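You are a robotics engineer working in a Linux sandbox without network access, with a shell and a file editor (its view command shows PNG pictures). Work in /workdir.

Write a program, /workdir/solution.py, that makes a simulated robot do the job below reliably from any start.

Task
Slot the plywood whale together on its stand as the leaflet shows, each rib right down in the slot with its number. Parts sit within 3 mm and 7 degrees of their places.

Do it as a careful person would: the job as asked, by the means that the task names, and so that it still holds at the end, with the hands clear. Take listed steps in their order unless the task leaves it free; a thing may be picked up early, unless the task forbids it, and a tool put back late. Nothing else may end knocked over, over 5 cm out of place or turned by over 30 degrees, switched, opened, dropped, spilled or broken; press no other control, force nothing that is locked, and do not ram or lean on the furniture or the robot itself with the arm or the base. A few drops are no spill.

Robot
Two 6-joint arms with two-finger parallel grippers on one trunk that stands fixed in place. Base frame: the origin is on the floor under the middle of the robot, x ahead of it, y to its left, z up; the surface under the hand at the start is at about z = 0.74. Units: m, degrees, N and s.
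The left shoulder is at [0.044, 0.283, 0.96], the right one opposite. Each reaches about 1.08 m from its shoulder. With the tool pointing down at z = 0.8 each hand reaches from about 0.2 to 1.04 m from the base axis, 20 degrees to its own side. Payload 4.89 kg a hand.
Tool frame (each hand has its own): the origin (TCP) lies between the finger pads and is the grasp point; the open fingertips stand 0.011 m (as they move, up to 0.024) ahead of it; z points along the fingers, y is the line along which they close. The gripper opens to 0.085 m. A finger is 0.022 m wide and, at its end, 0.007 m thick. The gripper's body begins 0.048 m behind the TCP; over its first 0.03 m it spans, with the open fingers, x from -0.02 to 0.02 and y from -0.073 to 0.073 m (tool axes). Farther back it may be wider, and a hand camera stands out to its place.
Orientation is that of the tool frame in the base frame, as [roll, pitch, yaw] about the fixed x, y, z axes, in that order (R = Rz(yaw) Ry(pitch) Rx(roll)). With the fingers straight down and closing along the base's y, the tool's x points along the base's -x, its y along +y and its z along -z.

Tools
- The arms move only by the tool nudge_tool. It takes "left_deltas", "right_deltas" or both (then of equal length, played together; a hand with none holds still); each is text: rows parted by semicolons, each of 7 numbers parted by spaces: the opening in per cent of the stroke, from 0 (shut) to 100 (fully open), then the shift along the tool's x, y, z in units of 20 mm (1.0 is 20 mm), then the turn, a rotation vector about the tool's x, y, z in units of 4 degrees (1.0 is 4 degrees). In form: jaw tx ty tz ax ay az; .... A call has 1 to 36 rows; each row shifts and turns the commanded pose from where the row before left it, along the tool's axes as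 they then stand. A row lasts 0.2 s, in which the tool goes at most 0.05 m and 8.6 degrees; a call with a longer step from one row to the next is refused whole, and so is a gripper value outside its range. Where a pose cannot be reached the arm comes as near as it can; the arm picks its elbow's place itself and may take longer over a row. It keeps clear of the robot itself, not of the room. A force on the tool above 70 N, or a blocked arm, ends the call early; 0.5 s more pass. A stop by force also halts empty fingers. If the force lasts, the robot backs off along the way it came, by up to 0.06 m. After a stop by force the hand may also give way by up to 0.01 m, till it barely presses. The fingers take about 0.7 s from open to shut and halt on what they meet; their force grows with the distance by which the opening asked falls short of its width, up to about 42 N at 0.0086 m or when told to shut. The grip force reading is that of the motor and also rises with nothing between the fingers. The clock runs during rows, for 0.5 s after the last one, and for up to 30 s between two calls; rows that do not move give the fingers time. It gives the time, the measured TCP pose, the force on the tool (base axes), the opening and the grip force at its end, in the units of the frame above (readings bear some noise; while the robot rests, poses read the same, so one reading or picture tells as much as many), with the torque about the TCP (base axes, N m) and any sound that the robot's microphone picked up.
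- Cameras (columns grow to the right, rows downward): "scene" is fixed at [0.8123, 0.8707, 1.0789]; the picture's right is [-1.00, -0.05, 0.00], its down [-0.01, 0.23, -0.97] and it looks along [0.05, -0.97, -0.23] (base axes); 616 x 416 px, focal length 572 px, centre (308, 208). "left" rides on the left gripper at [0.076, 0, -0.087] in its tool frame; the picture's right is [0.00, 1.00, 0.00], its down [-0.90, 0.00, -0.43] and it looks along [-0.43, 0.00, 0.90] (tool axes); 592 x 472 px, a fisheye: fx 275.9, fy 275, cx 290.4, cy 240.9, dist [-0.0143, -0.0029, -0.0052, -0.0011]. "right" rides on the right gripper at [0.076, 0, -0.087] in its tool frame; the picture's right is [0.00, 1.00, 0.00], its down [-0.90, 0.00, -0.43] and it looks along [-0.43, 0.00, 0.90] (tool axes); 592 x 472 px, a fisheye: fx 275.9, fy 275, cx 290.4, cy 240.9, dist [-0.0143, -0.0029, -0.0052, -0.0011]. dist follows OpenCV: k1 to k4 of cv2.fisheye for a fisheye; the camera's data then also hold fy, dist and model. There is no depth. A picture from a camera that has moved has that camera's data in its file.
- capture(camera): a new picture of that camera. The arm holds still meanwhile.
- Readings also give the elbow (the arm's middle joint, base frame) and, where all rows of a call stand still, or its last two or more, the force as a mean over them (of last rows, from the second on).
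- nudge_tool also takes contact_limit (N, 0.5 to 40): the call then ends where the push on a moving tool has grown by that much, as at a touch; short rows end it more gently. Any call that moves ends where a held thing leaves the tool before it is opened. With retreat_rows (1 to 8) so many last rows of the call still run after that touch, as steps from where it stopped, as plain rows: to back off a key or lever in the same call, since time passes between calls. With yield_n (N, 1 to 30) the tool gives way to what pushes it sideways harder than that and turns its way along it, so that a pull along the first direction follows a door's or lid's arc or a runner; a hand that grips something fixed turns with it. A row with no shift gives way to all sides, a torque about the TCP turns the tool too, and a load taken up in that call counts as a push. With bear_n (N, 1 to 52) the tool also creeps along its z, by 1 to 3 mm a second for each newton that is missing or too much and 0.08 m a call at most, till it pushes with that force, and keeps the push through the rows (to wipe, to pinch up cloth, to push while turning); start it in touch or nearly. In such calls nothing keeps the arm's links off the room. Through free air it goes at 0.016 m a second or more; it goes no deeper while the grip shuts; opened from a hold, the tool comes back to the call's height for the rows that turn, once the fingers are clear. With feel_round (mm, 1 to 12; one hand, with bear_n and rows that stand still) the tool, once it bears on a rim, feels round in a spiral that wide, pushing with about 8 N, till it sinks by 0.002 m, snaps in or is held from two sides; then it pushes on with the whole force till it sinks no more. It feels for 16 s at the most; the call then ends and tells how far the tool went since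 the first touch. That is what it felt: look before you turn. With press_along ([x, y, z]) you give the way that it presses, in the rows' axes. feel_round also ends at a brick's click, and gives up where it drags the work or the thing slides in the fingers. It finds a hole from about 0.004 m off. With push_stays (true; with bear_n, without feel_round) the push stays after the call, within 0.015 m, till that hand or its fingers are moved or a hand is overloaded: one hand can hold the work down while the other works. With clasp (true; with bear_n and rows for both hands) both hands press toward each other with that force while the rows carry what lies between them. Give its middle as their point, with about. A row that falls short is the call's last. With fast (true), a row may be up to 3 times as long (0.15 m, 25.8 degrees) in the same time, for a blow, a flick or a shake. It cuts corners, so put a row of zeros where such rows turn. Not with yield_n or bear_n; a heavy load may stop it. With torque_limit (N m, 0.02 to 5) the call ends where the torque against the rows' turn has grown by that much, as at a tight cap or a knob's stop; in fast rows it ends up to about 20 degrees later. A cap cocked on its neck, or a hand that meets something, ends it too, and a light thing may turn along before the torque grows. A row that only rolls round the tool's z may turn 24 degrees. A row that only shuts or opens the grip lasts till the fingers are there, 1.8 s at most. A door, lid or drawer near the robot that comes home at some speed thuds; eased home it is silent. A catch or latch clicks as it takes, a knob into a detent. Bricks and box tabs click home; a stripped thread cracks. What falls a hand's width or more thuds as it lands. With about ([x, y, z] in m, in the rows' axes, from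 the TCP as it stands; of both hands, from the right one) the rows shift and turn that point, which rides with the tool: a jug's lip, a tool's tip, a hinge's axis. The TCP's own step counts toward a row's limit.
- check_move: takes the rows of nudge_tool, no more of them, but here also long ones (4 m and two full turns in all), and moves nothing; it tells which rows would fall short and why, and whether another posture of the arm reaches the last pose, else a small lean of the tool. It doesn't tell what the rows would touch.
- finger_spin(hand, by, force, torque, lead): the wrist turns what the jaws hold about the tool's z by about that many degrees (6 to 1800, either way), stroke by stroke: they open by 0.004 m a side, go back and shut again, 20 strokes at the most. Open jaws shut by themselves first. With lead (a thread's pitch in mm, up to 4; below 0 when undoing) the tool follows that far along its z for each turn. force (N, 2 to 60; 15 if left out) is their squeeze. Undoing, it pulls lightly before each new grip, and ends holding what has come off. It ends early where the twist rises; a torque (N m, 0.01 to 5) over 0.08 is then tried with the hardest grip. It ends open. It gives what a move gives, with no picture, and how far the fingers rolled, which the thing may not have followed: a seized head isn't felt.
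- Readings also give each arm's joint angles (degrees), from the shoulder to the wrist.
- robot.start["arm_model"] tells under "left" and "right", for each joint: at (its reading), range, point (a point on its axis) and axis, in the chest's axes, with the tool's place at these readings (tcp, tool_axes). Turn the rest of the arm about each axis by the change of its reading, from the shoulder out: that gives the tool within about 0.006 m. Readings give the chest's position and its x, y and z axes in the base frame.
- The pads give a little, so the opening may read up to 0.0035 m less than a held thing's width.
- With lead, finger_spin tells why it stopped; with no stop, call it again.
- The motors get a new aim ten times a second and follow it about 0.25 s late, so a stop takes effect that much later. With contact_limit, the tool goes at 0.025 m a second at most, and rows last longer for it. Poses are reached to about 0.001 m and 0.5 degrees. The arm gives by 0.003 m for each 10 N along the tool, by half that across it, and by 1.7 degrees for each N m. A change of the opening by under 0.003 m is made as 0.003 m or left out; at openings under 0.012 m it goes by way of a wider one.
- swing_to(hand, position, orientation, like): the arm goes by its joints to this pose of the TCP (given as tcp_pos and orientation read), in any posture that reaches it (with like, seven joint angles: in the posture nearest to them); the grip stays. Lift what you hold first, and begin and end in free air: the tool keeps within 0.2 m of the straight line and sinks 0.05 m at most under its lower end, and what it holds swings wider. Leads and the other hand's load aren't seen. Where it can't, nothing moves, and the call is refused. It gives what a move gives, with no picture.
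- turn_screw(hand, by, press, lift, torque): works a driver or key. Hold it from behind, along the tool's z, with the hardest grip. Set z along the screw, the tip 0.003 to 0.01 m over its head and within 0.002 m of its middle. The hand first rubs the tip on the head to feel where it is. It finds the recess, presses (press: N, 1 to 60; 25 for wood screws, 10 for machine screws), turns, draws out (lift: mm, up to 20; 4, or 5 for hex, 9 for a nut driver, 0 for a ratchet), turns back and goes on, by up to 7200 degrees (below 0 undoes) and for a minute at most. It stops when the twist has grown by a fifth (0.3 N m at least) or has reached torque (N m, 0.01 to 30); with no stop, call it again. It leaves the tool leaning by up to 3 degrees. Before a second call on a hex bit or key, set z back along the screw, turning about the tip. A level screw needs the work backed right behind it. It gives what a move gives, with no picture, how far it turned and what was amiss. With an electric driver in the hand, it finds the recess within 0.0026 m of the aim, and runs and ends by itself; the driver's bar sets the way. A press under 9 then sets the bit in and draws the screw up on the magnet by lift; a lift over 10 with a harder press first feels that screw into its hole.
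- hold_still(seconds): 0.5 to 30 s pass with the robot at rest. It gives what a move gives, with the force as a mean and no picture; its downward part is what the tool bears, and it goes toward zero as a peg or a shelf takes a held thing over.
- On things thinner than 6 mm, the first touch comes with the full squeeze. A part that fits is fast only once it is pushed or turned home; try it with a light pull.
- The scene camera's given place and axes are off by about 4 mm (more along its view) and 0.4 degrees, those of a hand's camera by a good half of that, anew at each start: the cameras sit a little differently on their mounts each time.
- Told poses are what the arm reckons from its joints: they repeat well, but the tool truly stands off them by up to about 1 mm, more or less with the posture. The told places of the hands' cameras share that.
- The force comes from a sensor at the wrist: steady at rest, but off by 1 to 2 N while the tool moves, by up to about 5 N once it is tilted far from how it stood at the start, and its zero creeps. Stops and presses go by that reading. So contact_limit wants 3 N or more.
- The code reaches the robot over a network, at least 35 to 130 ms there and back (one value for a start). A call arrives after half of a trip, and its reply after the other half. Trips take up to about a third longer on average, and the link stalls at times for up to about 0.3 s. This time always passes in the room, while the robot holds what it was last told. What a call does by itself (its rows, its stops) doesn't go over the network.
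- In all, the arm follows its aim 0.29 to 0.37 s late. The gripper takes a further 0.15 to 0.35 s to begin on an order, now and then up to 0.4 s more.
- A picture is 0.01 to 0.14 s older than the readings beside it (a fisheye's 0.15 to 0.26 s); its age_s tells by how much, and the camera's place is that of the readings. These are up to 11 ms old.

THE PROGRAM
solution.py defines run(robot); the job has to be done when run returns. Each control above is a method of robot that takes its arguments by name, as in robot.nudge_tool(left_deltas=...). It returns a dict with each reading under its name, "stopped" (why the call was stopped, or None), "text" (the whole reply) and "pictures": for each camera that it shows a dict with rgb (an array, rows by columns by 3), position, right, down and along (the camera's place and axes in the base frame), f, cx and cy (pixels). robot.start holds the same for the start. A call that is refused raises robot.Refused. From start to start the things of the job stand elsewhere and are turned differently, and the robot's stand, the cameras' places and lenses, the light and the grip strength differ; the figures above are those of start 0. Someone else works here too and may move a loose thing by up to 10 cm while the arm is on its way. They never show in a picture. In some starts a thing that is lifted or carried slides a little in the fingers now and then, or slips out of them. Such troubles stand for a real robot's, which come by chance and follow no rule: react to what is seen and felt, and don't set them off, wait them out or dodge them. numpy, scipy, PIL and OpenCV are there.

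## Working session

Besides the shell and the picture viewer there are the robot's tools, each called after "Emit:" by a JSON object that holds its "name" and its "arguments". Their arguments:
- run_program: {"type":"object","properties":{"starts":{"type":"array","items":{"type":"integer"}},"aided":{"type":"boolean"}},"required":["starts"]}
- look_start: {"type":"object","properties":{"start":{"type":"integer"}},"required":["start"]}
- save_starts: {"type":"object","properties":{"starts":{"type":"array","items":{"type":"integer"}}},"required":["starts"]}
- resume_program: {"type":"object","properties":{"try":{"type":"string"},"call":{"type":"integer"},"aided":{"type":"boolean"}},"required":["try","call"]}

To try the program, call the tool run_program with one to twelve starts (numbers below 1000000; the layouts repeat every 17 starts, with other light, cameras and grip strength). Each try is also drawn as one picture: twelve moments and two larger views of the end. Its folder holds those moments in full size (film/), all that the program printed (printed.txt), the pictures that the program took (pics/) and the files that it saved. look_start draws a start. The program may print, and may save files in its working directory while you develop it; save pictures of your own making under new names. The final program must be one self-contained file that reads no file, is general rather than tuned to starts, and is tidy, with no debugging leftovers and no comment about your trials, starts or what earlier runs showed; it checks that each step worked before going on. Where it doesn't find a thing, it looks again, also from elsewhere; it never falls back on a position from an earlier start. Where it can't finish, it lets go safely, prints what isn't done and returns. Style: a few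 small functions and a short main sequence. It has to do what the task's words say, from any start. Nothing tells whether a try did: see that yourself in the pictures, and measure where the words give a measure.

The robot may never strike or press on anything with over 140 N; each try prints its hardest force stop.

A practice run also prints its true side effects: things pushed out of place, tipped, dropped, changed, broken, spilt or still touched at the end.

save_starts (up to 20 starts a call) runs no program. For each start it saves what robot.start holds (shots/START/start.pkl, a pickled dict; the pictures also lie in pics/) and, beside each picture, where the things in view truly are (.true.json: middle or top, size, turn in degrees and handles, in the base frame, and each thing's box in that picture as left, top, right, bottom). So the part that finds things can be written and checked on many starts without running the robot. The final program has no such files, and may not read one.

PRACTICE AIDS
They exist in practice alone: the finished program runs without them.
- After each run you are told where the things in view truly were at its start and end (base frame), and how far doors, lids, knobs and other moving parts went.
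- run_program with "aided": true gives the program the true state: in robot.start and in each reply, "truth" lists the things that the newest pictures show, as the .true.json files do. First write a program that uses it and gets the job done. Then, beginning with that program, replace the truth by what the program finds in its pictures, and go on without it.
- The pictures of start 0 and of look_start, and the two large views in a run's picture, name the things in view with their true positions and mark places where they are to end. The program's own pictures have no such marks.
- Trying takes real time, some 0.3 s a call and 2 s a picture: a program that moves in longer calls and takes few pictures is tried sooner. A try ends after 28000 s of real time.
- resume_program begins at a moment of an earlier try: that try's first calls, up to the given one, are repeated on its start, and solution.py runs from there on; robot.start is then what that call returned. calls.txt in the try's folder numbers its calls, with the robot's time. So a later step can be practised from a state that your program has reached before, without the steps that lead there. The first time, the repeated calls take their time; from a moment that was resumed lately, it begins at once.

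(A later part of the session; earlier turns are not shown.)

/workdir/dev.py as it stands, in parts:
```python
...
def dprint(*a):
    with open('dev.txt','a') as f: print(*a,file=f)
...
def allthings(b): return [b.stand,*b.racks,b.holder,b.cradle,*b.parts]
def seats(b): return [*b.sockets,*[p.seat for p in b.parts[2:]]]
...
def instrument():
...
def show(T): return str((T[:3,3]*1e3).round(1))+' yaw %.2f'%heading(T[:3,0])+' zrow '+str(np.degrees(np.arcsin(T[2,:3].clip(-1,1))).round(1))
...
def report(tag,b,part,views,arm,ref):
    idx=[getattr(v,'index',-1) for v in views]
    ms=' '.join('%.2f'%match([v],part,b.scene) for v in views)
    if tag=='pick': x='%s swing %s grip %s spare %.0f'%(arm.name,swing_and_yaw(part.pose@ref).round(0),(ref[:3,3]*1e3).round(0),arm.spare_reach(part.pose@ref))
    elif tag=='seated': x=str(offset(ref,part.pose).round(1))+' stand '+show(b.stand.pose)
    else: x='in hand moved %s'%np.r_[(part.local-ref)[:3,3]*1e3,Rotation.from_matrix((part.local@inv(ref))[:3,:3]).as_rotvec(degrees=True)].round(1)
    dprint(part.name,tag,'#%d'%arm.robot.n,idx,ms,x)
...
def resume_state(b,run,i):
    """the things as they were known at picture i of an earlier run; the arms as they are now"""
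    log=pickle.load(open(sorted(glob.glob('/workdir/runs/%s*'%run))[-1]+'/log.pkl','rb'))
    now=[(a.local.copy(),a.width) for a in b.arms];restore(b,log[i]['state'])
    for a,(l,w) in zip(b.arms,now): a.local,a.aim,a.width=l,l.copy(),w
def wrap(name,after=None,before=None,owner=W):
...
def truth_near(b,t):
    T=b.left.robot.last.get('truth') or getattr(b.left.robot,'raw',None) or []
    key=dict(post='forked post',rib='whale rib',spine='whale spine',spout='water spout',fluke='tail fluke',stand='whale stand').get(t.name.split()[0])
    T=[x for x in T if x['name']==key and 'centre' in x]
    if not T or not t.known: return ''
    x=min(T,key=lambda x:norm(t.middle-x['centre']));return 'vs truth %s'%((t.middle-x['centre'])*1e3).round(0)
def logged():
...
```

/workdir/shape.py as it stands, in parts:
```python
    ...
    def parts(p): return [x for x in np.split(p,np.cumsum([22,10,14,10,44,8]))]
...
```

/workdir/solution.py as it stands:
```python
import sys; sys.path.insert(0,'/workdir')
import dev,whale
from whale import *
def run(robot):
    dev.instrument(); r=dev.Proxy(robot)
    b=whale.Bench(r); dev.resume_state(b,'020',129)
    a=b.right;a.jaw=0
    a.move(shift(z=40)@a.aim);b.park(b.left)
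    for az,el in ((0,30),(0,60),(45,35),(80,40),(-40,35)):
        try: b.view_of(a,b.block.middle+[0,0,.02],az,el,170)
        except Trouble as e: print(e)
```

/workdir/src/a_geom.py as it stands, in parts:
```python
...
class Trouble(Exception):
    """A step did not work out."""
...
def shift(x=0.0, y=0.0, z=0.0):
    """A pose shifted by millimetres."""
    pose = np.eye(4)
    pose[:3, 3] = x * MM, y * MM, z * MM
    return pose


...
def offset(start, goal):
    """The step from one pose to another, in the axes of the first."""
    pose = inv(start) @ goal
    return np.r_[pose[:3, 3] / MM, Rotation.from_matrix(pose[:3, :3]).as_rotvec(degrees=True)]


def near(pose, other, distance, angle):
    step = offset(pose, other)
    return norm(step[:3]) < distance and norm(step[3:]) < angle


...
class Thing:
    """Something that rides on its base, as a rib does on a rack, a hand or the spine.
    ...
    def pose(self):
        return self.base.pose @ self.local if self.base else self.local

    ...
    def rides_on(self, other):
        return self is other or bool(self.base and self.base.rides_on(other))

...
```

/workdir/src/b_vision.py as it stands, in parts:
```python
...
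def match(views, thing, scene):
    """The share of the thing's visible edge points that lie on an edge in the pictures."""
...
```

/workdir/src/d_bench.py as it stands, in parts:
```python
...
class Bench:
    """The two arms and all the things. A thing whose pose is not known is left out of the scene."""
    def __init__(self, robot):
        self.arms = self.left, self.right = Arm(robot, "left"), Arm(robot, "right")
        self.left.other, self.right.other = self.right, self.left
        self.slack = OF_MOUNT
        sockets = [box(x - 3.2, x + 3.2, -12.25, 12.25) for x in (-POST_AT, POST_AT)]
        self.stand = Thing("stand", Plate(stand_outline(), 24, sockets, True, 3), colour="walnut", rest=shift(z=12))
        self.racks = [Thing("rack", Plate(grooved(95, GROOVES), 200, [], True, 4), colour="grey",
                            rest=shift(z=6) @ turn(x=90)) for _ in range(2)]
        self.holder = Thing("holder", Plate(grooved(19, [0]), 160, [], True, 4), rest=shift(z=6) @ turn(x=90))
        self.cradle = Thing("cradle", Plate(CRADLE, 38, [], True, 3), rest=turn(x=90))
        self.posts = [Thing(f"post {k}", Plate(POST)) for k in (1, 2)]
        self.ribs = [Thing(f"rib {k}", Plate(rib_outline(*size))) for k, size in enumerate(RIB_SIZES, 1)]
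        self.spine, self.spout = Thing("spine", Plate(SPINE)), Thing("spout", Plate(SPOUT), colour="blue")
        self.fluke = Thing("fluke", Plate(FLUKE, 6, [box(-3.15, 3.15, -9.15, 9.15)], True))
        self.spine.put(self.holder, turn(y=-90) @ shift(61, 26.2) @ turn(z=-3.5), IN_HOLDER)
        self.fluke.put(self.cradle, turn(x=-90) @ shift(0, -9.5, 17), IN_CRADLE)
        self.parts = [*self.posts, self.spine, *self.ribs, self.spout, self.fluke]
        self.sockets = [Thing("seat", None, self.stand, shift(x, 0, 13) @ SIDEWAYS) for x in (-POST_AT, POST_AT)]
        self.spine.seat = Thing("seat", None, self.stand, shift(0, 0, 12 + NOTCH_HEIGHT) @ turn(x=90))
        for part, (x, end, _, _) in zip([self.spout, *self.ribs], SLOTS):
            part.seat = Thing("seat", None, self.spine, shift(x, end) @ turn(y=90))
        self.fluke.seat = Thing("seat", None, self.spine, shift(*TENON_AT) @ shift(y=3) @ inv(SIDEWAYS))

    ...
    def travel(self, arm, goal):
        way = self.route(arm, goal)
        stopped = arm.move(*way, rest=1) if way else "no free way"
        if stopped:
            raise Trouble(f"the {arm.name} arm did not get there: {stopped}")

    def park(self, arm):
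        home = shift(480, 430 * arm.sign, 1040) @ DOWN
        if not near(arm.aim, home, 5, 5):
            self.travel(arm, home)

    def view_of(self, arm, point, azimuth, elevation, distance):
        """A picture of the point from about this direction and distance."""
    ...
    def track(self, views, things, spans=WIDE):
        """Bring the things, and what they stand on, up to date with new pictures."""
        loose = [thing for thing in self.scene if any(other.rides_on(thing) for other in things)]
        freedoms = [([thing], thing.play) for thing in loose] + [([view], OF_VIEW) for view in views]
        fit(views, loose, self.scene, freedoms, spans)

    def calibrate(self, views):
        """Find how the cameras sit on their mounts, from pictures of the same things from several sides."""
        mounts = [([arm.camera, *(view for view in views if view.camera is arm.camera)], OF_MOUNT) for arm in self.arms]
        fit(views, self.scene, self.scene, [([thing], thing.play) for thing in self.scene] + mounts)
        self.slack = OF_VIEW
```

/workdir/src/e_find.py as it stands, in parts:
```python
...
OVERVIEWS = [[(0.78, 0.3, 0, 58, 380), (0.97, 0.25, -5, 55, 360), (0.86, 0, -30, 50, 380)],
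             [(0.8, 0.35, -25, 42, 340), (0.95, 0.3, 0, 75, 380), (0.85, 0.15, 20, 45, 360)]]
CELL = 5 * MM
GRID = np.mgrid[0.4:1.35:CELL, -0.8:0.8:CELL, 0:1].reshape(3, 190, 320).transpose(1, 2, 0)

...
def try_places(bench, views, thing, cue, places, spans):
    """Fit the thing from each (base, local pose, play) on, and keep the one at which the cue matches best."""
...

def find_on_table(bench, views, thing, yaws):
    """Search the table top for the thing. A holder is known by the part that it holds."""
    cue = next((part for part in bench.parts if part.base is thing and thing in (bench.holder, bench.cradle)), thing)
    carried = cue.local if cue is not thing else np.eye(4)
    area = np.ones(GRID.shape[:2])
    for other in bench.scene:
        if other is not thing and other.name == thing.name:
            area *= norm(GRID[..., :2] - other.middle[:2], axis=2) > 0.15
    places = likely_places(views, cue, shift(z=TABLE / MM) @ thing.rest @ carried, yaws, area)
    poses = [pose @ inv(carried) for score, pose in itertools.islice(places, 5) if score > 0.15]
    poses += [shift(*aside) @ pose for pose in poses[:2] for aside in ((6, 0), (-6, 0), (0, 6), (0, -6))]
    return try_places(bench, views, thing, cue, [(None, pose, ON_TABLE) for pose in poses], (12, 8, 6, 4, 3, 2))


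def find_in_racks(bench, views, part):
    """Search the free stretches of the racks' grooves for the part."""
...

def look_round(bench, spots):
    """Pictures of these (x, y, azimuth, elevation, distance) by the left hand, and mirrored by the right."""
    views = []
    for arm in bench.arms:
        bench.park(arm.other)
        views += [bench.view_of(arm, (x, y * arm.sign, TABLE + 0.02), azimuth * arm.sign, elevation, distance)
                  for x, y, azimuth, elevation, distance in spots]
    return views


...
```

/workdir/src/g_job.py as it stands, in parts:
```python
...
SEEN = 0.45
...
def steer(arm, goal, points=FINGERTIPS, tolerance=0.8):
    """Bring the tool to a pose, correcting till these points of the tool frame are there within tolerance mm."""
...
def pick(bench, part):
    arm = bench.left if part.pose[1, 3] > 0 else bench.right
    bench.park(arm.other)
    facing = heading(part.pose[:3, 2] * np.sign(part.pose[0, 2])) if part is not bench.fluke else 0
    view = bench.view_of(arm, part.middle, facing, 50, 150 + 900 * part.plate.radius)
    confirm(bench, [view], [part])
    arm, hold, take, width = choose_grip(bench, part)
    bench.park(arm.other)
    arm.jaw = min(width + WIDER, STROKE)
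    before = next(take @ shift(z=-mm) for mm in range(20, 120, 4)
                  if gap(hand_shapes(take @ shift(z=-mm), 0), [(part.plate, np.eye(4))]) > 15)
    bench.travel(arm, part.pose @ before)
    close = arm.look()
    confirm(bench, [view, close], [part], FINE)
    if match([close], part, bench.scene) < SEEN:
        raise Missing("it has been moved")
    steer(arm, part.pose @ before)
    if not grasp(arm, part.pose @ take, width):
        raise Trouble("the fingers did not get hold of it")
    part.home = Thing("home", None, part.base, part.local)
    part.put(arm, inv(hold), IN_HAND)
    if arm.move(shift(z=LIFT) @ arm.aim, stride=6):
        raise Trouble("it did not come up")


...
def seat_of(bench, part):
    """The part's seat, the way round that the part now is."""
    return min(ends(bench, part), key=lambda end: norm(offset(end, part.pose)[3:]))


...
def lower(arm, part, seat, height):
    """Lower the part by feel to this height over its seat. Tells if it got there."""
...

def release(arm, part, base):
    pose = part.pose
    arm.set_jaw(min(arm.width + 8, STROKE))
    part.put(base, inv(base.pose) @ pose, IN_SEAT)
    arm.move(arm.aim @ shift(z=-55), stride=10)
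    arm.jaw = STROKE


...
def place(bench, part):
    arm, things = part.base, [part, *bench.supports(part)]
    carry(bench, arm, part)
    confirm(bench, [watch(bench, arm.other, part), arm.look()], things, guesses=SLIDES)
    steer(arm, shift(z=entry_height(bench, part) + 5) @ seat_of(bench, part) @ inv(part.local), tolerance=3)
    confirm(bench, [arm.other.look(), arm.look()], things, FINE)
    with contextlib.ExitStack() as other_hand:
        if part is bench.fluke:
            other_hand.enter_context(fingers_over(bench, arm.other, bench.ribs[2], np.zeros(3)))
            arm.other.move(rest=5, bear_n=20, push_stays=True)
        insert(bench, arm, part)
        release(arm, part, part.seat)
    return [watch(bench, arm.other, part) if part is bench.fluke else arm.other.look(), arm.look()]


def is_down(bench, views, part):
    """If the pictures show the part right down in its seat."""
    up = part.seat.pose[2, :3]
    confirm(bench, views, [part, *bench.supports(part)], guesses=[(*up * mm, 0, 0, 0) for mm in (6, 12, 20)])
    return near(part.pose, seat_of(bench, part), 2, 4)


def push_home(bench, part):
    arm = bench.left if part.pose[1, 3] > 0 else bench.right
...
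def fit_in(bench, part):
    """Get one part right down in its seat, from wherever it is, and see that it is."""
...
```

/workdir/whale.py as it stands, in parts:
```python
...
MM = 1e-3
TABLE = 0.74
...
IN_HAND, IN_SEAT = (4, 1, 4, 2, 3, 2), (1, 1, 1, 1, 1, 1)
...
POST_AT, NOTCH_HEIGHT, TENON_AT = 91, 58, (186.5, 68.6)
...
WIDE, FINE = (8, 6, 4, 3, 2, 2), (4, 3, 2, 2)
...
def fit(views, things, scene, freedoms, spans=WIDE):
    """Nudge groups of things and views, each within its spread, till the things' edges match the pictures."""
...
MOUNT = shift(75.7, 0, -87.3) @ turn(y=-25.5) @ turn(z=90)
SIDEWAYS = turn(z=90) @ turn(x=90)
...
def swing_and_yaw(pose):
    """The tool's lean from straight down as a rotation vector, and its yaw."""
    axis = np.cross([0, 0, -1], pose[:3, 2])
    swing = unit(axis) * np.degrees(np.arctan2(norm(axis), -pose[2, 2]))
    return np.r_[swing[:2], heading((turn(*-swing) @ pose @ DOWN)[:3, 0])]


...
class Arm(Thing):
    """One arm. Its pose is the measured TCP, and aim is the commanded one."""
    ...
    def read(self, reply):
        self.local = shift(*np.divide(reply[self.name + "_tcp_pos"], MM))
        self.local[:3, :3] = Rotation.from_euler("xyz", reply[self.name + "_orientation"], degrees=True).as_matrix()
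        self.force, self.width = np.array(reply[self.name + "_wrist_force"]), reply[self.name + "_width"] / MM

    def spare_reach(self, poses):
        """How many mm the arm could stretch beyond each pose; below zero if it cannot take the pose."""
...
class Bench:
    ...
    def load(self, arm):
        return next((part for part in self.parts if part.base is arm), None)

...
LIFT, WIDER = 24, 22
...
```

```bash
cd /workdir; cat dev.py full.py; cat det.py; cat t2.py; ls runs shots; nproc; free -g
```

```text
"""development helpers: logging, truth, drawing"""
import sys,os,pickle,json,glob,time
sys.path.insert(0,'/workdir')
import whale as W
from whale import *
np.set_printoptions(precision=2,suppress=True,linewidth=200)
def dprint(*a):
    with open('dev.txt','a') as f: print(*a,file=f)
class Proxy:
    def __init__(s,robot):
        s._r=robot;s.start=robot.start;s.Refused=robot.Refused;s.raw=None;s.n=0;s.note(robot.start)
    def note(s,o):
        s.last=o;s.clock=o.get('clock',s.__dict__.get('clock',0))
        if o.get('truth'): s.raw=o['truth']
    def __getattr__(s,k):
        f=getattr(s._r,k)
        def g(**kw):
            o=f(**kw);s.n+=1;s.note(o)
            if o.get('stopped') and 'contact_limit' not in kw: dprint('   #',s.n,k,'STOPPED',o['stopped'][:150])
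            return o
        return g
def allthings(b): return [b.stand,*b.racks,b.holder,b.cradle,*b.parts]
def seats(b): return [*b.sockets,*[p.seat for p in b.parts[2:]]]
def state(b):
    nodes=allthings(b)+list(b.arms)+seats(b)
    return dict(sockets=[b.sockets.index(p.seat) if p.seat else None for p in b.posts],things=[(nodes.index(t.base) if t.base in nodes else None,None if t.local is None else t.local.copy(),t.play) for t in nodes],
                arms=[(a.width,a.jaw,a.aim.copy(),a.camera.local.copy()) for a in b.arms])
def restore(b,st):
    nodes=allthings(b)+list(b.arms)+seats(b);b.slack=OF_VIEW
    for p,k in zip(b.posts,st.get('sockets',(1,0))): p.seat=None if k is None else b.sockets[k]
    for t,(k,l,*pl) in zip(nodes,st['things']): t.play=pl[0] if pl else t.play;t.base=None if k is None else nodes[k];t.local=None if l is None else l.copy()
    for a,(w,j,aim,m) in zip(b.arms,st['arms']): a.width,a.jaw,a.aim,a.camera.local=w,j,aim.copy(),m.copy()
LOG=[];B=[None]
def instrument():
    look=W.Arm.look;init=W.Bench.__init__
    def binit(s,robot): init(s,robot);B[0]=s
    def dlook(s):
        v=look(s);r=s.robot;v.index=len(LOG)
        LOG.append(dict(side=s.name,call=r.n,pic={k:x for k,x in v.picture.items() if k!='rgb'},state=state(B[0]),truth=r.last.get('truth'),who=[f.name for f in __import__('traceback').extract_stack()[-5:-1]]))
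        os.makedirs('mine',exist_ok=True);cv2.imwrite('mine/%03d.png'%v.index,v.picture['rgb'][...,::-1]);pickle.dump(LOG,open('log.pkl','wb'))
        return v
    W.Arm.look=dlook;W.Bench.__init__=binit
class Fake:
    start=pickle.load(open('/workdir/shots/0/start.pkl','rb'))
    def capture(s,camera): return {'pictures':{camera:s.pic}}
class Run:
    def __init__(s,d):
        s.dir=d if os.path.isdir(d) else sorted(glob.glob('/workdir/runs/%s*'%d))[-1]
        s.log=pickle.load(open(s.dir+'/log.pkl','rb'));s.fake=Fake();s.b=Bench(s.fake)
    def view(s,i):
        l=s.log[i];restore(s.b,l['state']);s.fake.pic=dict(l['pic'],rgb=np.ascontiguousarray(cv2.imread(s.dir+'/mine/%03d.png'%(i%len(s.log)))[...,::-1]))
        v=getattr(s.b,l['side']).look();v.side=l['side'];return v
def upright(x,y,z,yaw): return shift(x*1e3,y*1e3,z*1e3)@turn(z=yaw)@turn(x=90)
def from_truth(b,T):
    """rough poses from a list of truth things"""
    g=lambda n:[t for t in T if t['name']==n]
    t=g('whale stand')[0];b.stand.local=shift(*np.multiply(t['centre'],1e3))@turn(z=t['yaw'])
    t=g('whale spine')[0];c=t['centre'];b.holder.local=upright(c[0],c[1],.746,t['yaw'])@shift(-78)@turn(y=90)
    b.spine.base=b.holder;b.spine.play=(.3,1,3,1,.3,1);b.spine.local=turn(y=-90)@shift(78-17.6,26.2)@turn(z=-3.5)
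    t=g('tail fluke')[0]
    b.cradle.local=shift(t['centre'][0]*1e3,t['centre'][1]*1e3,740)@turn(z=t['yaw']-90)@shift(y=1.5)@turn(x=90)
    items=[(b.ribs[int(np.argmin([abs(t['size'][2]*1e3-h) for w,h in RIB_SIZES]))],t) for t in g('whale rib')]+[(b.spout,g('water spout')[0])]
    items+=list(zip(b.posts,sorted(g('forked post'),key=lambda t:-t['centre'][1])))
    for rack,ref,(gx,gy) in zip(b.racks,(b.ribs[3],b.ribs[2]),((0,-50),(0,49.5))):
        t=[t for p,t in items if p is ref][0];rack.local=upright(*t['centre'][:2],.746,t['yaw'])@shift(-gx,0,gy)
    for p,t in items:
        rack=min(b.racks,key=lambda r:norm(r.pose[:2,3]-t['centre'][:2]));q=apply(inv(rack.pose),np.array(t['centre']))*1e3
        p.base=rack;p.play=IN_GROOVE;p.local=shift(min(GROOVES,key=lambda x:abs(x-q[0])),-p.plate.low[1]*1e3,q[2])@turn(y=-90)
def truth_of(i):
    T={}
    for c in ['scene','left','right']:
        for t in json.load(open(f'/workdir/shots/{i%17}/pics/000_{c}.true.json'))['things']: T[(t['name'],tuple(t['centre']))]=t
    return list(T.values())
def draw(v,things,scene,k=3,crop=True,hands=False,pad=30):
    im=cv2.resize(v.picture['rgb'][...,::-1],None,fx=k,fy=k,interpolation=cv2.INTER_CUBIC);A=[np.zeros((0,2))]
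    dot=lambda p,c:cv2.circle(im,tuple(np.int32(((p+.5)*k-.5)*16)),16 if k>1.6 else 8,c,-1,shift=4)
    for t in things:
        _,px,nm,_=seen_edges(v,t,scene);off,w=edge_offsets(v,px,nm,3);A.append(px)
        for p,o,ww in zip(px,off,w): dot(p,(0,255,0) if abs(o)<.8 and ww>.3 else (0,0,255))
    if hands:
        for plate,pose in v.hands:
            for p in v.project(apply(pose,plate.points)): dot(p,(255,255,0))
    A=np.vstack(A)*k
    if crop and not len(A): return im[:40,:40].copy()
    if crop and len(A): lo=np.maximum(A.min(0)-pad,0).astype(int);hi=(A.max(0)+pad).astype(int);im=im[lo[1]:hi[1],lo[0]:hi[0]]
    return np.ascontiguousarray(im[::-1,::-1])
def sheet(ims,Wd=1900,name='/workdir/v/a.png'):
    rows=[];cur=[]
    for im in ims:
        if cur and sum(i.shape[1] for i in cur)+im.shape[1]>Wd: rows.append(cur);cur=[]
        cur.append(im)
    rows.append(cur);out=np.zeros((sum(max(i.shape[0] for i in r) for r in rows),max(sum(i.shape[1] for i in r) for r in rows),3),np.uint8);y=0
    for r in rows:
        x=0
        for i in r: out[y:y+i.shape[0],x:x+i.shape[1]]=i;x+=i.shape[1]
        y+=max(i.shape[0] for i in r)
    cv2.imwrite(name,out)
def show(T): return str((T[:3,3]*1e3).round(1))+' yaw %.2f'%heading(T[:3,0])+' zrow '+str(np.degrees(np.arcsin(T[2,:3].clip(-1,1))).round(1))
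def my_start(): return int(os.getcwd().split('start')[-1])
def shape_residuals(V,thing,scene,span=5):
    """local points, local outward direction, outward miss in mm, weight"""
    out=[]
    for v in V:
        P,px,nm,sl=seen_edges(v,thing,scene);m,w=edge_offsets(v,px,nm,span)
        out.append(np.c_[apply(inv(thing.pose),P)*1e3,sl@thing.pose[:3,:3]*1e-3,m,w])
    return np.vstack(out)
def load_cal(n,count=12):
    R=Run(n);V=[R.view(i) for i in range(count)];st,L=pickle.load(open('/workdir/cal_%s.pkl'%n,'rb'));restore(R.b,st)
    for v,l in zip(V,L): v.local=l
    return R.b,V
def report(tag,b,part,views,arm,ref):
    idx=[getattr(v,'index',-1) for v in views]
    ms=' '.join('%.2f'%match([v],part,b.scene) for v in views)
    if tag=='pick': x='%s swing %s grip %s spare %.0f'%(arm.name,swing_and_yaw(part.pose@ref).round(0),(ref[:3,3]*1e3).round(0),arm.spare_reach(part.pose@ref))
    elif tag=='seated': x=str(offset(ref,part.pose).round(1))+' stand '+show(b.stand.pose)
    else: x='in hand moved %s'%np.r_[(part.local-ref)[:3,3]*1e3,Rotation.from_matrix((part.local@inv(ref))[:3,:3]).as_rotvec(degrees=True)].round(1)
    dprint(part.name,tag,'#%d'%arm.robot.n,idx,ms,x)
def note(tag,arm,part,seat,stopped=None):
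    dprint('    ',tag,offset(seat,part.pose).round(1),'F',arm.force,'w %.1f'%arm.width,'STOP' if stopped else '')

def dev_survey(b):
    V=[]
    for arm in b.arms:
        b.park(arm.other);s=arm.sign;c=b.stand.pose[:3,3]
        for a in (([.75,.3*s,.76],0,60,340),([.97,.3*s,.76],0,55,320),([.88,.05*s,.76],-10*s,50,350),(c,-80*s,45,260),(c,0,75,220),(c,30*s,40,260)):
            v=b.view_of(arm,*a);v.side=arm.name;V.append(v)
    things=[t for t in b.scene if t is not b.cradle]
    fit(V,things,b.scene,[([t],t.play) for t in things]+[([a.camera]+[v for v in V if v.side==a.name],OF_MOUNT) for a in b.arms])
    b.cradle.local=b.fluke.pose@shift(0,8,-10)
    dprint('mounts',[offset(MOUNT,a.camera.local) for a in b.arms])
def resume_state(b,run,i):
    """the things as they were known at picture i of an earlier run; the arms as they are now"""
    log=pickle.load(open(sorted(glob.glob('/workdir/runs/%s*'%run))[-1]+'/log.pkl','rb'))
    now=[(a.local.copy(),a.width) for a in b.arms];restore(b,log[i]['state'])
    for a,(l,w) in zip(b.arms,now): a.local,a.aim,a.width=l,l.copy(),w
def wrap(name,after=None,before=None,owner=W):
    f=getattr(owner,name)
    def g(*a,**k):
        pre=before(*a,**k) if before else None
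        try: r=f(*a,**k)
        except Trouble as e:
            if after: after(pre,'TROUBLE %s'%e,*a,**k)
            raise
        if after: after(pre,r,*a,**k)
        return r
    setattr(owner,name,g)
def truth_near(b,t):
    T=b.left.robot.last.get('truth') or getattr(b.left.robot,'raw',None) or []
    key=dict(post='forked post',rib='whale rib',spine='whale spine',spout='water spout',fluke='tail fluke',stand='whale stand').get(t.name.split()[0])
    T=[x for x in T if x['name']==key and 'centre' in x]
    if not T or not t.known: return ''
    x=min(T,key=lambda x:norm(t.middle-x['centre']));return 'vs truth %s'%((t.middle-x['centre'])*1e3).round(0)
def logged():
    instrument();n=lambda:'#%d'%B[0].left.robot.n
    def conf(pre,r,b,views,needed,*a,**k):
        t=needed[0];d=np.r_[(t.local-pre)[:3,3]*1e3,Rotation.from_matrix((t.local@inv(pre))[:3,:3]).as_rotvec(degrees=True)]
        dprint('  confirm',n(),[v.index for v in views],*['%s %s'%(x.name,'/'.join('%.2f'%match([v],x,b.scene) for v in views)) for x in needed],'moved',d.round(1),r or '',
               'seat %s'%offset(W.seat_of(b,t),t.pose).round(1) if t in b.parts and t.rides_on(b.stand) else '')
    wrap('confirm',conf,lambda b,views,needed,*a,**k:needed[0].local)
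    wrap('choose_grip',lambda pre,r,b,p:dprint('  grip',r if isinstance(r,str) else '%s swing %s at %s lean %.0f spare %.0f'%(r.arm.name,swing_and_yaw(p.pose@r.take).round(0),(r.hold[:3,3]*1e3).round(0),norm(offset(r.hold,r.take)[3:]),r.arm.spare_reach(p.pose@r.take))))
    wrap('pick',lambda pre,r,b,p:dprint('  picked',n(),r or '%s F %s w %.1f'%(p.base.name,p.base.force,p.base.width)),lambda b,p:dprint(p.name,n(),'t=%.0f'%B[0].left.robot.clock))
    wrap('place',lambda pre,r,b,p:dprint('  placed',n(),r or '','stand',show(b.stand.pose)[:34]))
    wrap('lower',lambda pre,r,arm,p,seat,h:dprint('    lower',n(),pre,'->',offset(seat,p.pose).round(1),'F',arm.force,r),lambda arm,p,seat,h:offset(seat,p.pose).round(1))
    wrap('survey',lambda pre,r,b:dprint('survey',n(),r or '',[offset(MOUNT,a.camera.local).round(1) for a in b.arms],'missing',[t.name for t in allthings(b) if not t.known]))
    wrap('try_places',lambda pre,r,b,views,t,cue,*a:(not r or t not in b.parts) and dprint('  find',t.name,r,show(t.pose)[:34] if t.known else '',truth_near(b,cue)))
    mv=W.Arm.move;trace=[]
    def move(a,*g,**k):
        r=mv(a,*g,**k);trace.append((a.pose[2,3],a.force.copy()));return r
    W.Arm.move=move
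    wrap('press',lambda pre,r,arm,bottom,*a,**k:dprint('    press',n(),' '.join('%.1f:%.0f'%((z-bottom)*1e3,f[2]) for z,f in trace),'side %.0f'%max(norm(f[:2]) for z,f in trace)),lambda *a,**k:trace.clear())
import sys; sys.path.insert(0,'/workdir')
import dev,whale
def run(robot):
    dev.logged(); whale.run(dev.Proxy(robot))
from col import *
tp=W.match;OUT=[]
def m(*a): r=tp(*a);OUT.append(r);return r
W.match=m
def tell():
    s='%d:%.2f/%.2f'%(len(OUT),max(OUT or [0]),max([x for x in OUT if x<max(OUT)-.2] or [0]));OUT.clear();return s
for n in sys.argv[1:]:
    R=Run('runs/014_start'+n if len(n)<3 else n);V=[R.view(i) for i in ((0,1,2,4,5,6) if len(n)<3 else range(12))];T=R.log[0]['truth'];b=Bench(Fake());t0=time.time();out=[]
    for v in V: v.camera=getattr(b,v.side).camera
    b.left.robot.last={'truth':T}
    for t in (b.holder,b.block,b.stand,*b.racks):
        if t is b.racks[0]: b.calibrate(V)
        ok=find_on_table(b,V if t in b.racks else V[:6],t,range(-180, 0 if t in (b.stand, *b.racks) else 180, 6));out.append(t.name[0]+tell())
    for p in sorted(b.parts,key=lambda p:-p.plate.radius):
        if p.local is None: find_in_racks(b,V,p);out.append(tell())
    ref=Bench(Fake());from_truth(ref,T)
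    err=[min(norm(p.middle-q.middle) for q in allthings(ref) if q.name==p.name or q.name[:4]=='post'==p.name[:4])*1e3 if p.known else 999 for p in allthings(b)]
    print(n,*out,'\n   worst %.1f %s'%(max(err),allthings(b)[np.argmax(err)].name),'%.0fs'%(time.time()-t0),flush=True)
from dev import *
for i in map(int,sys.argv[1:]):
    b=Bench(Fake());from_truth(b,truth_of(i));out=[];t=time.time();extra=''
    for a in b.arms: a.local=a.aim=shift(480,430*a.sign,1040)@DOWN
    for p,s in zip(b.posts,b.sockets): p.seat=s
    for p in b.parts:
        try:
            arm,g,tk,w=choose_grip(b,p);s=swing_and_yaw(p.pose@tk);o='%s%d'%(arm.name[0],round(norm(s[:2])));lean=norm(offset(g,tk)[3:])
            if lean>.1: o+='/%d'%round(lean)
            if p in(b.spine,b.fluke): extra+=' | x%.0f swing %s spare %.0f'%(g[0,3]*1e3,s[:2].round(0),arm.spare_reach(p.pose@tk))
            home=arm.aim;arm.jaw=arm.width=w+14
            if not b.route(arm,p.pose@tk@shift(z=-45)): o+='A'
            arm.local=p.pose@tk;p.base,p.local=arm,inv(g);arm.local=arm.aim=shift(z=LIFT)@arm.local;arm.jaw=arm.width=w
            end=min(ends(b,p),key=lambda e:abs(swing_and_yaw(e@g)[2]))
            if not b.route(arm,shift(z=entry_height(b,p)+20)@end@g): o+='B'
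            arm.local=arm.aim=home;arm.jaw=arm.width=85;out.append(o)
        except Trouble: out.append('---')
        p.base,p.local=p.seat,np.eye(4)
    print('%2d'%i,' '.join('%4s'%o for o in out),round(time.time()-t),extra,flush=True)
runs:
002_start7
003_start0
004_start1
005_start1
006_start1
007_start1
008_start0
009_start0
010_start0
011_start0
012_start3
013_start3
014_start18
014_start19
014_start20
014_start21
014_start22
014_start23
014_start24
014_start25
015_start32
016_start32
017_start32
018_start32
019_start32
020_start32
021_start32
022_start32
023_start32
024_start32
025_start32

shots:
0
1
10
11
12
13
14
15
16
2
3
4
5
6
7
8
9
2
               total        used        free      shared  buff/cache   available
Mem:               3           0           3           0           0           3
Swap:              0           0           0
```

```bash
cd /workdir; ls runs/020_start32 runs/020_start32/film; head -c 600 runs/020_start32/calls.txt; echo; tail -c 1500 runs/020_start32/printed.txt; python - <<'E'
import json
for t in json.load(open('shots/0/pics/000_scene.true.json'))['things']:
    print({k:v for k,v in t.items() if k!='box'})
E
du -sh runs; df -h /workdir | tail -1
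```

```text
runs/020_start32:
calls.txt
dev.txt
film
film.png
log.pkl
mine
pics
printed.txt
solution.py

runs/020_start32/film:
00_0s.png
01_22s.png
02_95s.png
03_122s.png
04_163s.png
05_232s.png
06_290s.png
07_415s.png
08_517s.png
09_648s.png
10_905s.png
11_1001s.png
1 2.7 s nudge_tool
2 5.1 s nudge_tool
3 5.2 s capture
4 7.5 s nudge_tool
5 7.6 s capture
6 10.2 s nudge_tool
7 10.3 s capture
8 14.3 s nudge_tool
9 16.8 s nudge_tool
10 16.9 s capture
11 19.3 s nudge_tool
12 19.4 s capture
13 21.9 s nudge_tool
14 22.0 s capture
15 28.5 s nudge_tool
16 28.6 s capture
17 32.2 s nudge_tool
18 32.3 s capture
19 34.5 s nudge_tool
20 34.5 s capture
21 39.7 s nudge_tool
22 44.1 s nudge_tool
23 44.2 s capture
24 47.8 s nudge_tool
25 47.9 s capture
26 50.3 s nudge_tool
27 50.4 s capture
28 85.0 s nudge_tool
29 88.2 s nudge_tool
30 88.2 s capture
31 94.7 s nudge_tool
32
stopped: it does not go in
{'name': 'whale stand', 'centre': [0.818, -0.063, 0.752], 'size': [0.27, 0.104, 0.024], 'yaw': -94.0, 'tilt': 0, 'foot_top_z': [0.74, 0.764]}
{'name': 'forked post', 'centre': [0.736, 0.323, 0.788], 'size': [0.006, 0.046, 0.085], 'yaw': -12.0, 'tilt': 0, 'foot_top_z': [0.746, 0.831]}
{'name': 'forked post', 'centre': [0.675, -0.324, 0.788], 'size': [0.006, 0.046, 0.085], 'yaw': 15.0, 'tilt': 0, 'foot_top_z': [0.746, 0.831]}
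{'name': 'whale spine', 'centre': [0.972, 0.002, 0.798], 'size': [0.37, 0.006, 0.11], 'yaw': -87.0, 'tilt': 3, 'foot_top_z': [0.733, 0.864]}
{'name': 'whale rib', 'centre': [0.878, 0.269, 0.793], 'size': [0.006, 0.096, 0.094], 'yaw': -12.0, 'tilt': 0, 'foot_top_z': [0.746, 0.84]}
{'name': 'whale rib', 'centre': [0.843, -0.369, 0.791], 'size': [0.006, 0.089, 0.09], 'yaw': 15.0, 'tilt': 0, 'foot_top_z': [0.746, 0.836]}
{'name': 'whale rib', 'centre': [0.745, -0.295, 0.788], 'size': [0.006, 0.081, 0.085], 'yaw': 15.0, 'tilt': 0, 'foot_top_z': [0.746, 0.831]}
{'name': 'whale rib', 'centre': [0.783, 0.187, 0.785], 'size': [0.006, 0.074, 0.078], 'yaw': -12.0, 'tilt': 0, 'foot_top_z': [0.746, 0.824]}
{'name': 'whale rib', 'centre': [0.815, -0.266, 0.782], 'size': [0.006, 0.067, 0.071], 'yaw': 15.0, 'tilt': 0, 'foot_top_z': [0.746, 0.817]}
{'name': 'whale rib', 'centre': [0.855, 0.163, 0.778], 'size': [0.006, 0.06, 0.064], 'yaw': -12.0, 'tilt': 0, 'foot_top_z': [0.746, 0.81]}
{'name': 'whale rib', 'centre': [0.772, -0.396, 0.775], 'size': [0.006, 0.053, 0.058], 'yaw': 15.0, 'tilt': 0, 'foot_top_z': [0.746, 0.804]}
{'name': 'whale rib', 'centre': [0.806, 0.29, 0.771], 'size': [0.006, 0.046, 0.051], 'yaw': -12.0, 'tilt': 0, 'foot_top_z': [0.746, 0.797]}
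{'name': 'whale rib', 'centre': [0.699, -0.411, 0.768], 'size': [0.006, 0.039, 0.044], 'yaw': 15.0, 'tilt': 0, 'foot_top_z': [0.746, 0.79]}
{'name': 'whale rib', 'centre': [0.721, 0.252, 0.764], 'size': [0.006, 0.032, 0.037], 'yaw': -12.0, 'tilt': 0, 'foot_top_z': [0.746, 0.783]}
{'name': 'water spout', 'centre': [0.706, 0.186, 0.779], 'size': [0.006, 0.056, 0.066], 'yaw': -12.0, 'tilt': 0, 'foot_top_z': [0.746, 0.812]}
{'name': 'tail fluke', 'centre': [0.963, -0.313, 0.757], 'size': [0.058, 0.112, 0.006], 'yaw': -13.0, 'tilt': 0, 'foot_top_z': [0.754, 0.76]}
647M	runs
/dev/vda        252G  2.1G   80G   3% /
```

```bash
cd /workdir; python - <<'E'
import re
def sub(f,a,b):
    s=open(f).read(); assert s.count(a)==1,(f,a,s.count(a)); open(f,'w').write(s.replace(a,b))
# bench: fixed seats for the posts
sub('src/d_bench.py','''        self.sockets = [Thing("seat", None, self.stand, shift(x, 0, 13) @ SIDEWAYS) for x in (-POST_AT, POST_AT)]
''','''        for post, x in zip(self.posts, (-POST_AT, POST_AT)):
            post.seat = Thing("seat", None, self.stand, shift(x, 0, 13) @ SIDEWAYS)
''')
sub('src/d_bench.py','''        fit(views, self.scene, self.scene, [([thing], thing.play) for thing in self.scene] + mounts)
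''','''        still = [thing for thing in self.scene if thing.base not in self.arms]
        fit(views, still, still, [([thing], thing.play) for thing in still] + mounts)
''')
s=open('src/e_find.py').read()
i=s.index('def look_round(')
s=s[:i]+'''def stays(bench, views, thing):
    """Tell if the thing is still where it was, and forget its place if not."""
    cue = cue_for(bench, thing)
    if not (thing.known and try_places(bench, views, thing, cue, [(thing.base, thing.local, thing.play)], WIDE)):
        thing.local = None
    return thing.known


def look_round(bench, centre, spots):
    """Pictures of each (x, y, azimuth, elevation, distance) from the centre, mirrored for the right hand."""
    views = []
    for arm in sorted(bench.arms, key=lambda arm: abs(arm.pose[1, 3])):
        bench.park(arm.other)
        views += [bench.view_of(arm, np.add(centre, [x, y * arm.sign, 0]), azimuth * arm.sign, elevation, distance)
                  for x, y, azimuth, elevation, distance in spots]
    return views


def survey(bench):
    """Find everything that is not in a hand, looking again from elsewhere while something is missing."""
    views = []
    for spots in OVERVIEWS:
        views += look_round(bench, (0, 0, TABLE + 0.02), spots)
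        for thing in (bench.holder, bench.cradle, bench.stand):
            if not stays(bench, views, thing):
                find_on_table(bench, views, thing, range(-180, 0 if thing is bench.stand else 180, 6))
        if not bench.stand.known:
            continue
        views += look_round(bench, bench.stand.middle, CLOSE_UPS)
        bench.calibrate(views)
        for rack in [rack for rack in bench.racks if not stays(bench, views, rack)]:
            find_on_table(bench, views, rack, range(-90, 90, 6))
        loose = [part for part in bench.parts if part.base not in bench.arms]
        for part in sorted(loose, key=lambda part: -part.plate.radius):
            if not stays(bench, views, part):
                find_in_racks(bench, views, part)
        if all(part.known for part in bench.parts):
            break
    if not bench.stand.known:
        raise Trouble("the stand is nowhere to be seen")
    bench.calibrate(views)
'''
open('src/e_find.py','w').write(s)
sub('src/e_find.py','''CELL = 5 * MM
''','''CLOSE_UPS = [(0, 0, -80, 45, 250), (0, 0, 0, 75, 250), (0, 0, 30, 40, 250)]
CELL = 5 * MM
''')
sub('src/e_find.py','''def find_on_table(bench, views, thing, yaws):
    """Search the table top for the thing. A holder is known by the part that it holds."""
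    cue = next((part for part in bench.parts if part.base is thing and thing in (bench.holder, bench.cradle)), thing)
''','''def cue_for(bench, thing):
    """What the thing is known by: the holder and the cradle by the part that they hold."""
    held = [part for part in (bench.spine, bench.fluke) if part.base is thing and part.local is not None]
    return held[0] if held else thing


def find_on_table(bench, views, thing, yaws):
    cue = cue_for(bench, thing)
''')
s=open('src/g_job.py').read()
i=s.index('def run(')
s=s[:i]+'''def inspect(bench):
    """The parts that pictures of the whole whale do not show right down in their seats."""
    views = look_round(bench, bench.spine.middle, [(0, 0.05, -50, 35, 330), (0, 0.05, 10, 45, 300)])
    bench.track(views, bench.parts)
    return [part for part in bench.parts if match(views, part, bench.scene) < SEEN or not is_seated(bench, part)]


def withdraw(bench, arm):
    """Put back what the hand still holds, and take the hand clear."""
    if part := bench.load(arm):
        put_back(bench, arm, part)
    bench.park(arm)


def run(robot):
    bench = Bench(robot)
    doubtful = bench.parts
    try:
        survey(bench)
        for _ in range(3):
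            for part in doubtful:
                fit_in(bench, part)
            if not (doubtful := inspect(bench)):
                break
    except (Trouble, robot.Refused) as trouble:
        print("Stopped:", trouble)
    for arm in bench.arms:
        with contextlib.suppress(Trouble, robot.Refused):
            withdraw(bench, arm)
    undone = [part.name for part in bench.parts if not is_seated(bench, part)]
    print("Not done: " + ", ".join(undone) if undone else "The whale is slotted together.")
'''
open('src/g_job.py','w').write(s)
sub('src/g_job.py','''def is_down(bench, views, part):
''','''def put_back(bench, arm, part):
    home = part.home.pose @ inv(part.local)
    bench.travel(arm, shift(z=LIFT + 10) @ home)
    steer(arm, shift(z=LIFT) @ home)
    lower(arm, part, part.home.pose, 0)
    release(arm, part, part.home.base, part.home.play)


def is_seated(bench, part):
    return part.known and part.base is part.seat and near(part.pose, seat_of(bench, part), 2, 4)


def is_down(bench, views, part):
''')
sub('src/g_job.py','''    return near(part.pose, seat_of(bench, part), 2, 4)


def push''','''    return is_seated(bench, part)


def push''')
sub('src/g_job.py','''def release(arm, part, base):''','''def release(arm, part, base, play):''')
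sub('src/g_job.py','''inv(base.pose) @ pose, IN_SEAT)''','''inv(base.pose) @ pose, play)''')
sub('src/g_job.py','''release(arm, part, part.seat)''','''release(arm, part, part.seat, IN_SEAT)''')
sub('src/g_job.py','''    part.home = Thing("home", None, part.base, part.local)
''','''    part.home = copy.copy(part)
''')
s=open('dev.py').read()
s=s.replace("def seats(b): return [*b.sockets,*[p.seat for p in b.parts[2:]]]","def seats(b): return [p.seat for p in b.parts]")
s=s.replace("sockets=[b.sockets.index(p.seat) if p.seat else None for p in b.posts],","")
s=s.replace("    for p,k in zip(b.posts,st.get('sockets',(1,0))): p.seat=None if k is None else b.sockets[k]\n","")
i=s.index('def report(');j=s.index('def resume_state(');s=s[:i]+s[j:]
i=s.index('def logged():')
s=s[:i]+'''def logged():
    instrument();n=lambda:'#%d'%B[0].left.robot.n;f1=lambda v:' '.join('%.1f'%x for x in v)
    def conf(pre,r,b,views,things,*a,**k):
        t=things[0];d=np.r_[(t.local-pre)[:3,3]*1e3,Rotation.from_matrix((t.local@inv(pre))[:3,:3]).as_rotvec(degrees=True)]
        dprint('  confirm',n(),[v.index for v in views],*['%s %s'%(x.name,'/'.join('%.2f'%match([v],x,b.scene) for v in views)) for x in things],'moved',f1(d),r or '',
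               'SEAT '+f1(offset(W.seat_of(b,t),t.pose)) if t in b.parts and t.rides_on(b.stand) else '')
    wrap('confirm',conf,lambda b,views,things,*a,**k:things[0].local)
    wrap('choose_grip',lambda pre,r,b,p:dprint('  grip',r if isinstance(r,str) else '%s swing %s at %s lean %.0f spare %.0f'%(r.arm.name,swing_and_yaw(p.pose@r.take).round(0),(r.hold[:3,3]*1e3).round(0),norm(offset(r.hold,r.take)[3:]),r.arm.spare_reach(p.pose@r.take))))
    wrap('fit_in',lambda pre,r,b,p:r and dprint('  GAVE UP',n(),r),lambda b,p:dprint(p.name,n(),'t=%.0f'%B[0].left.robot.clock,time.strftime('%H:%M:%S')))
    wrap('pick',lambda pre,r,b,p:dprint('  picked',n(),r or '%s F %s w %.1f'%(p.base.name,f1(p.base.force),p.base.width)))
    wrap('place',lambda pre,r,b,p:dprint('  placed',n(),r if isinstance(r,str) else '','stand',show(b.stand.pose)[:34]))
    wrap('push_home',lambda pre,r,b,p:dprint('  PUSH_HOME',n(),r or ''))
    wrap('feel_way_in',lambda pre,r,arm:dprint('    FEEL',n(),arm.robot.last.get('text','')[:200].replace('\\n',' ')))
    wrap('inspect',lambda pre,r,b:dprint('inspect',n(),r if isinstance(r,str) else [p.name for p in r],*['\\n   %s %s'%(p.name,f1(offset(W.seat_of(b,p),p.pose))) for p in b.parts]))
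    wrap('lower',lambda pre,r,arm,p,seat,h:dprint('    lower',n(),f1(pre),'->',f1(offset(seat,p.pose)[:3]),'F',f1(arm.force),r),lambda arm,p,seat,h:offset(seat,p.pose))
    wrap('survey',lambda pre,r,b:dprint('survey',n(),r or '',[f1(offset(MOUNT,a.camera.local)) for a in b.arms],'missing',[t.name for t in allthings(b) if not t.known]))
    wrap('find_on_table',lambda pre,r,b,views,t,*a:dprint('  find',t.name,r,show(t.pose)[:34] if t.known else '',truth_near(b,W.cue_for(b,t))))
    mv=W.Arm.move;trace=[]
    def move(a,*g,**k):
        r=mv(a,*g,**k);trace.append((a.pose[2,3],a.force.copy()));return r
    W.Arm.move=move
    wrap('press',lambda pre,r,arm,depth,*a,**k:dprint('    press',n(),' '.join('%.1f:%.0f'%((z-pre)*1e3+depth,f[2]) for z,f in trace),'side %.0f'%max(norm(f[:2]) for z,f in trace)),lambda arm,*a,**k:trace.clear() or arm.pose[2,3])
'''
open('dev.py','w').write(s)
E
./build.sh; sed -i 's/b\.block/b.cradle/' det.py; sed -i '/zip(b.posts,b.sockets)/d' t2.py; head -20 col.py; time python det.py 18 19 20 21 2>&1 | tail -20
```

```text
from dev import *
def load(n):
    R=Run('runs/014_start%d'%n);V=[R.view(i) for i in range(8)];st,L=pickle.load(open('cal_s%d.pkl'%n,'rb'));restore(R.b,st)
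    for v,l in zip(V,L): v.local=l
    return R.b,V
def rays(v,px):
    d=(px-v.centre)/v.focal;r=norm(d,axis=-1,keepdims=True);a=np.linspace(0,1.35,200);th=np.interp(r,a*np.polyval([*v.picture['dist'][::-1],1],a**2),a)
    return np.concatenate([unit(d)*np.sin(th),np.cos(th)],-1)@v.pose[:3,:3].T
if __name__=='__main__':
  S={}
  for n in range(18,26):
    b,V=load(n)
    for k,v in enumerate(V):
        px=np.mgrid[8:584:3,8:464:3].reshape(2,-1).T.astype(float);px=px[v.shows(px)];d=rays(v,px);e=v.pose[:3,3]
        shapes=[t.shape for t in b.scene]+v.hands
        D=np.array([p.hit(apply(inv(T),e),d@T[:3,:3]) for p,T in shapes]);w=D.argmin(0);w[np.isinf(D.min(0))]=-1
        P=e+d*((TABLE-e[2])/np.minimum(d[:,2],-1e-3))[:,None];tab=(w<0)&(P[:,0]>.62)&(P[:,0]<1.05)&(abs(P[:,1])<.4)
        L=np.log(sample(cv2.GaussianBlur(v.rgb,(0,0),1),px)+8);ref=np.median(L[tab],0);L-=ref
        F=np.c_[L[:,1],L[:,0]-L[:,1],L[:,2]-L[:,1]]
        S.setdefault('table',[]).append(np.percentile(F[tab],[10,50,90],axis=0));S.setdefault('ref',[]).append(np.exp([ref]*3)-8)
18 h1:0.82/0.00 c1:0.75/0.00 s1:0.80/0.00 r13:0.72/0.36 r13:0.67/0.30 1:0.88/0.00 2:0.88/0.64 3:0.87/0.65 7:0.89/0.56 2:0.89/0.38 1:0.92/0.00 1:0.80/0.00 2:0.93/0.44 1:0.80/0.00 7:0.78/0.47 4:0.88/0.47 16:0.62/0.41 1:0.85/0.00 
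   worst 5.9 rack 17s
19 h1:0.83/0.00 c2:0.72/0.00 s1:0.91/0.00 r13:0.71/0.38 r13:0.69/0.38 1:0.86/0.00 1:0.82/0.00 2:0.91/0.46 1:0.96/0.00 3:0.84/0.39 1:0.88/0.00 1:0.94/0.00 1:0.93/0.00 1:0.83/0.00 3:0.88/0.43 3:0.91/0.44 4:0.85/0.43 1:0.87/0.00 
   worst 5.2 rack 17s
20 h1:0.84/0.00 c1:0.79/0.00 s1:0.83/0.00 r13:0.72/0.37 r13:0.69/0.37 1:0.78/0.00 6:0.81/0.50 2:0.88/0.50 4:0.94/0.51 2:0.82/0.41 1:0.89/0.00 1:0.95/0.00 2:0.87/0.36 1:0.84/0.00 5:0.88/0.53 2:0.90/0.32 4:0.95/0.46 1:0.96/0.00 
   worst 6.5 rack 16s
21 h1:0.82/0.00 c1:0.79/0.00 s1:0.88/0.00 r1:0.72/0.00 r1:0.74/0.00 1:0.81/0.00 1:0.77/0.00 4:0.93/0.50 2:0.94/0.34 3:0.83/0.42 1:0.88/0.00 1:0.91/0.00 2:0.86/0.39 1:0.84/0.00 6:0.85/0.43 7:0.89/0.45 3:0.83/0.45 1:0.89/0.00 
   worst 6.5 rack 9s
real	1m0.515s
user	1m34.777s
sys	0m0.716s
```

```bash
cd /workdir; cp full.py solution.py
```

```text
(no output)
```

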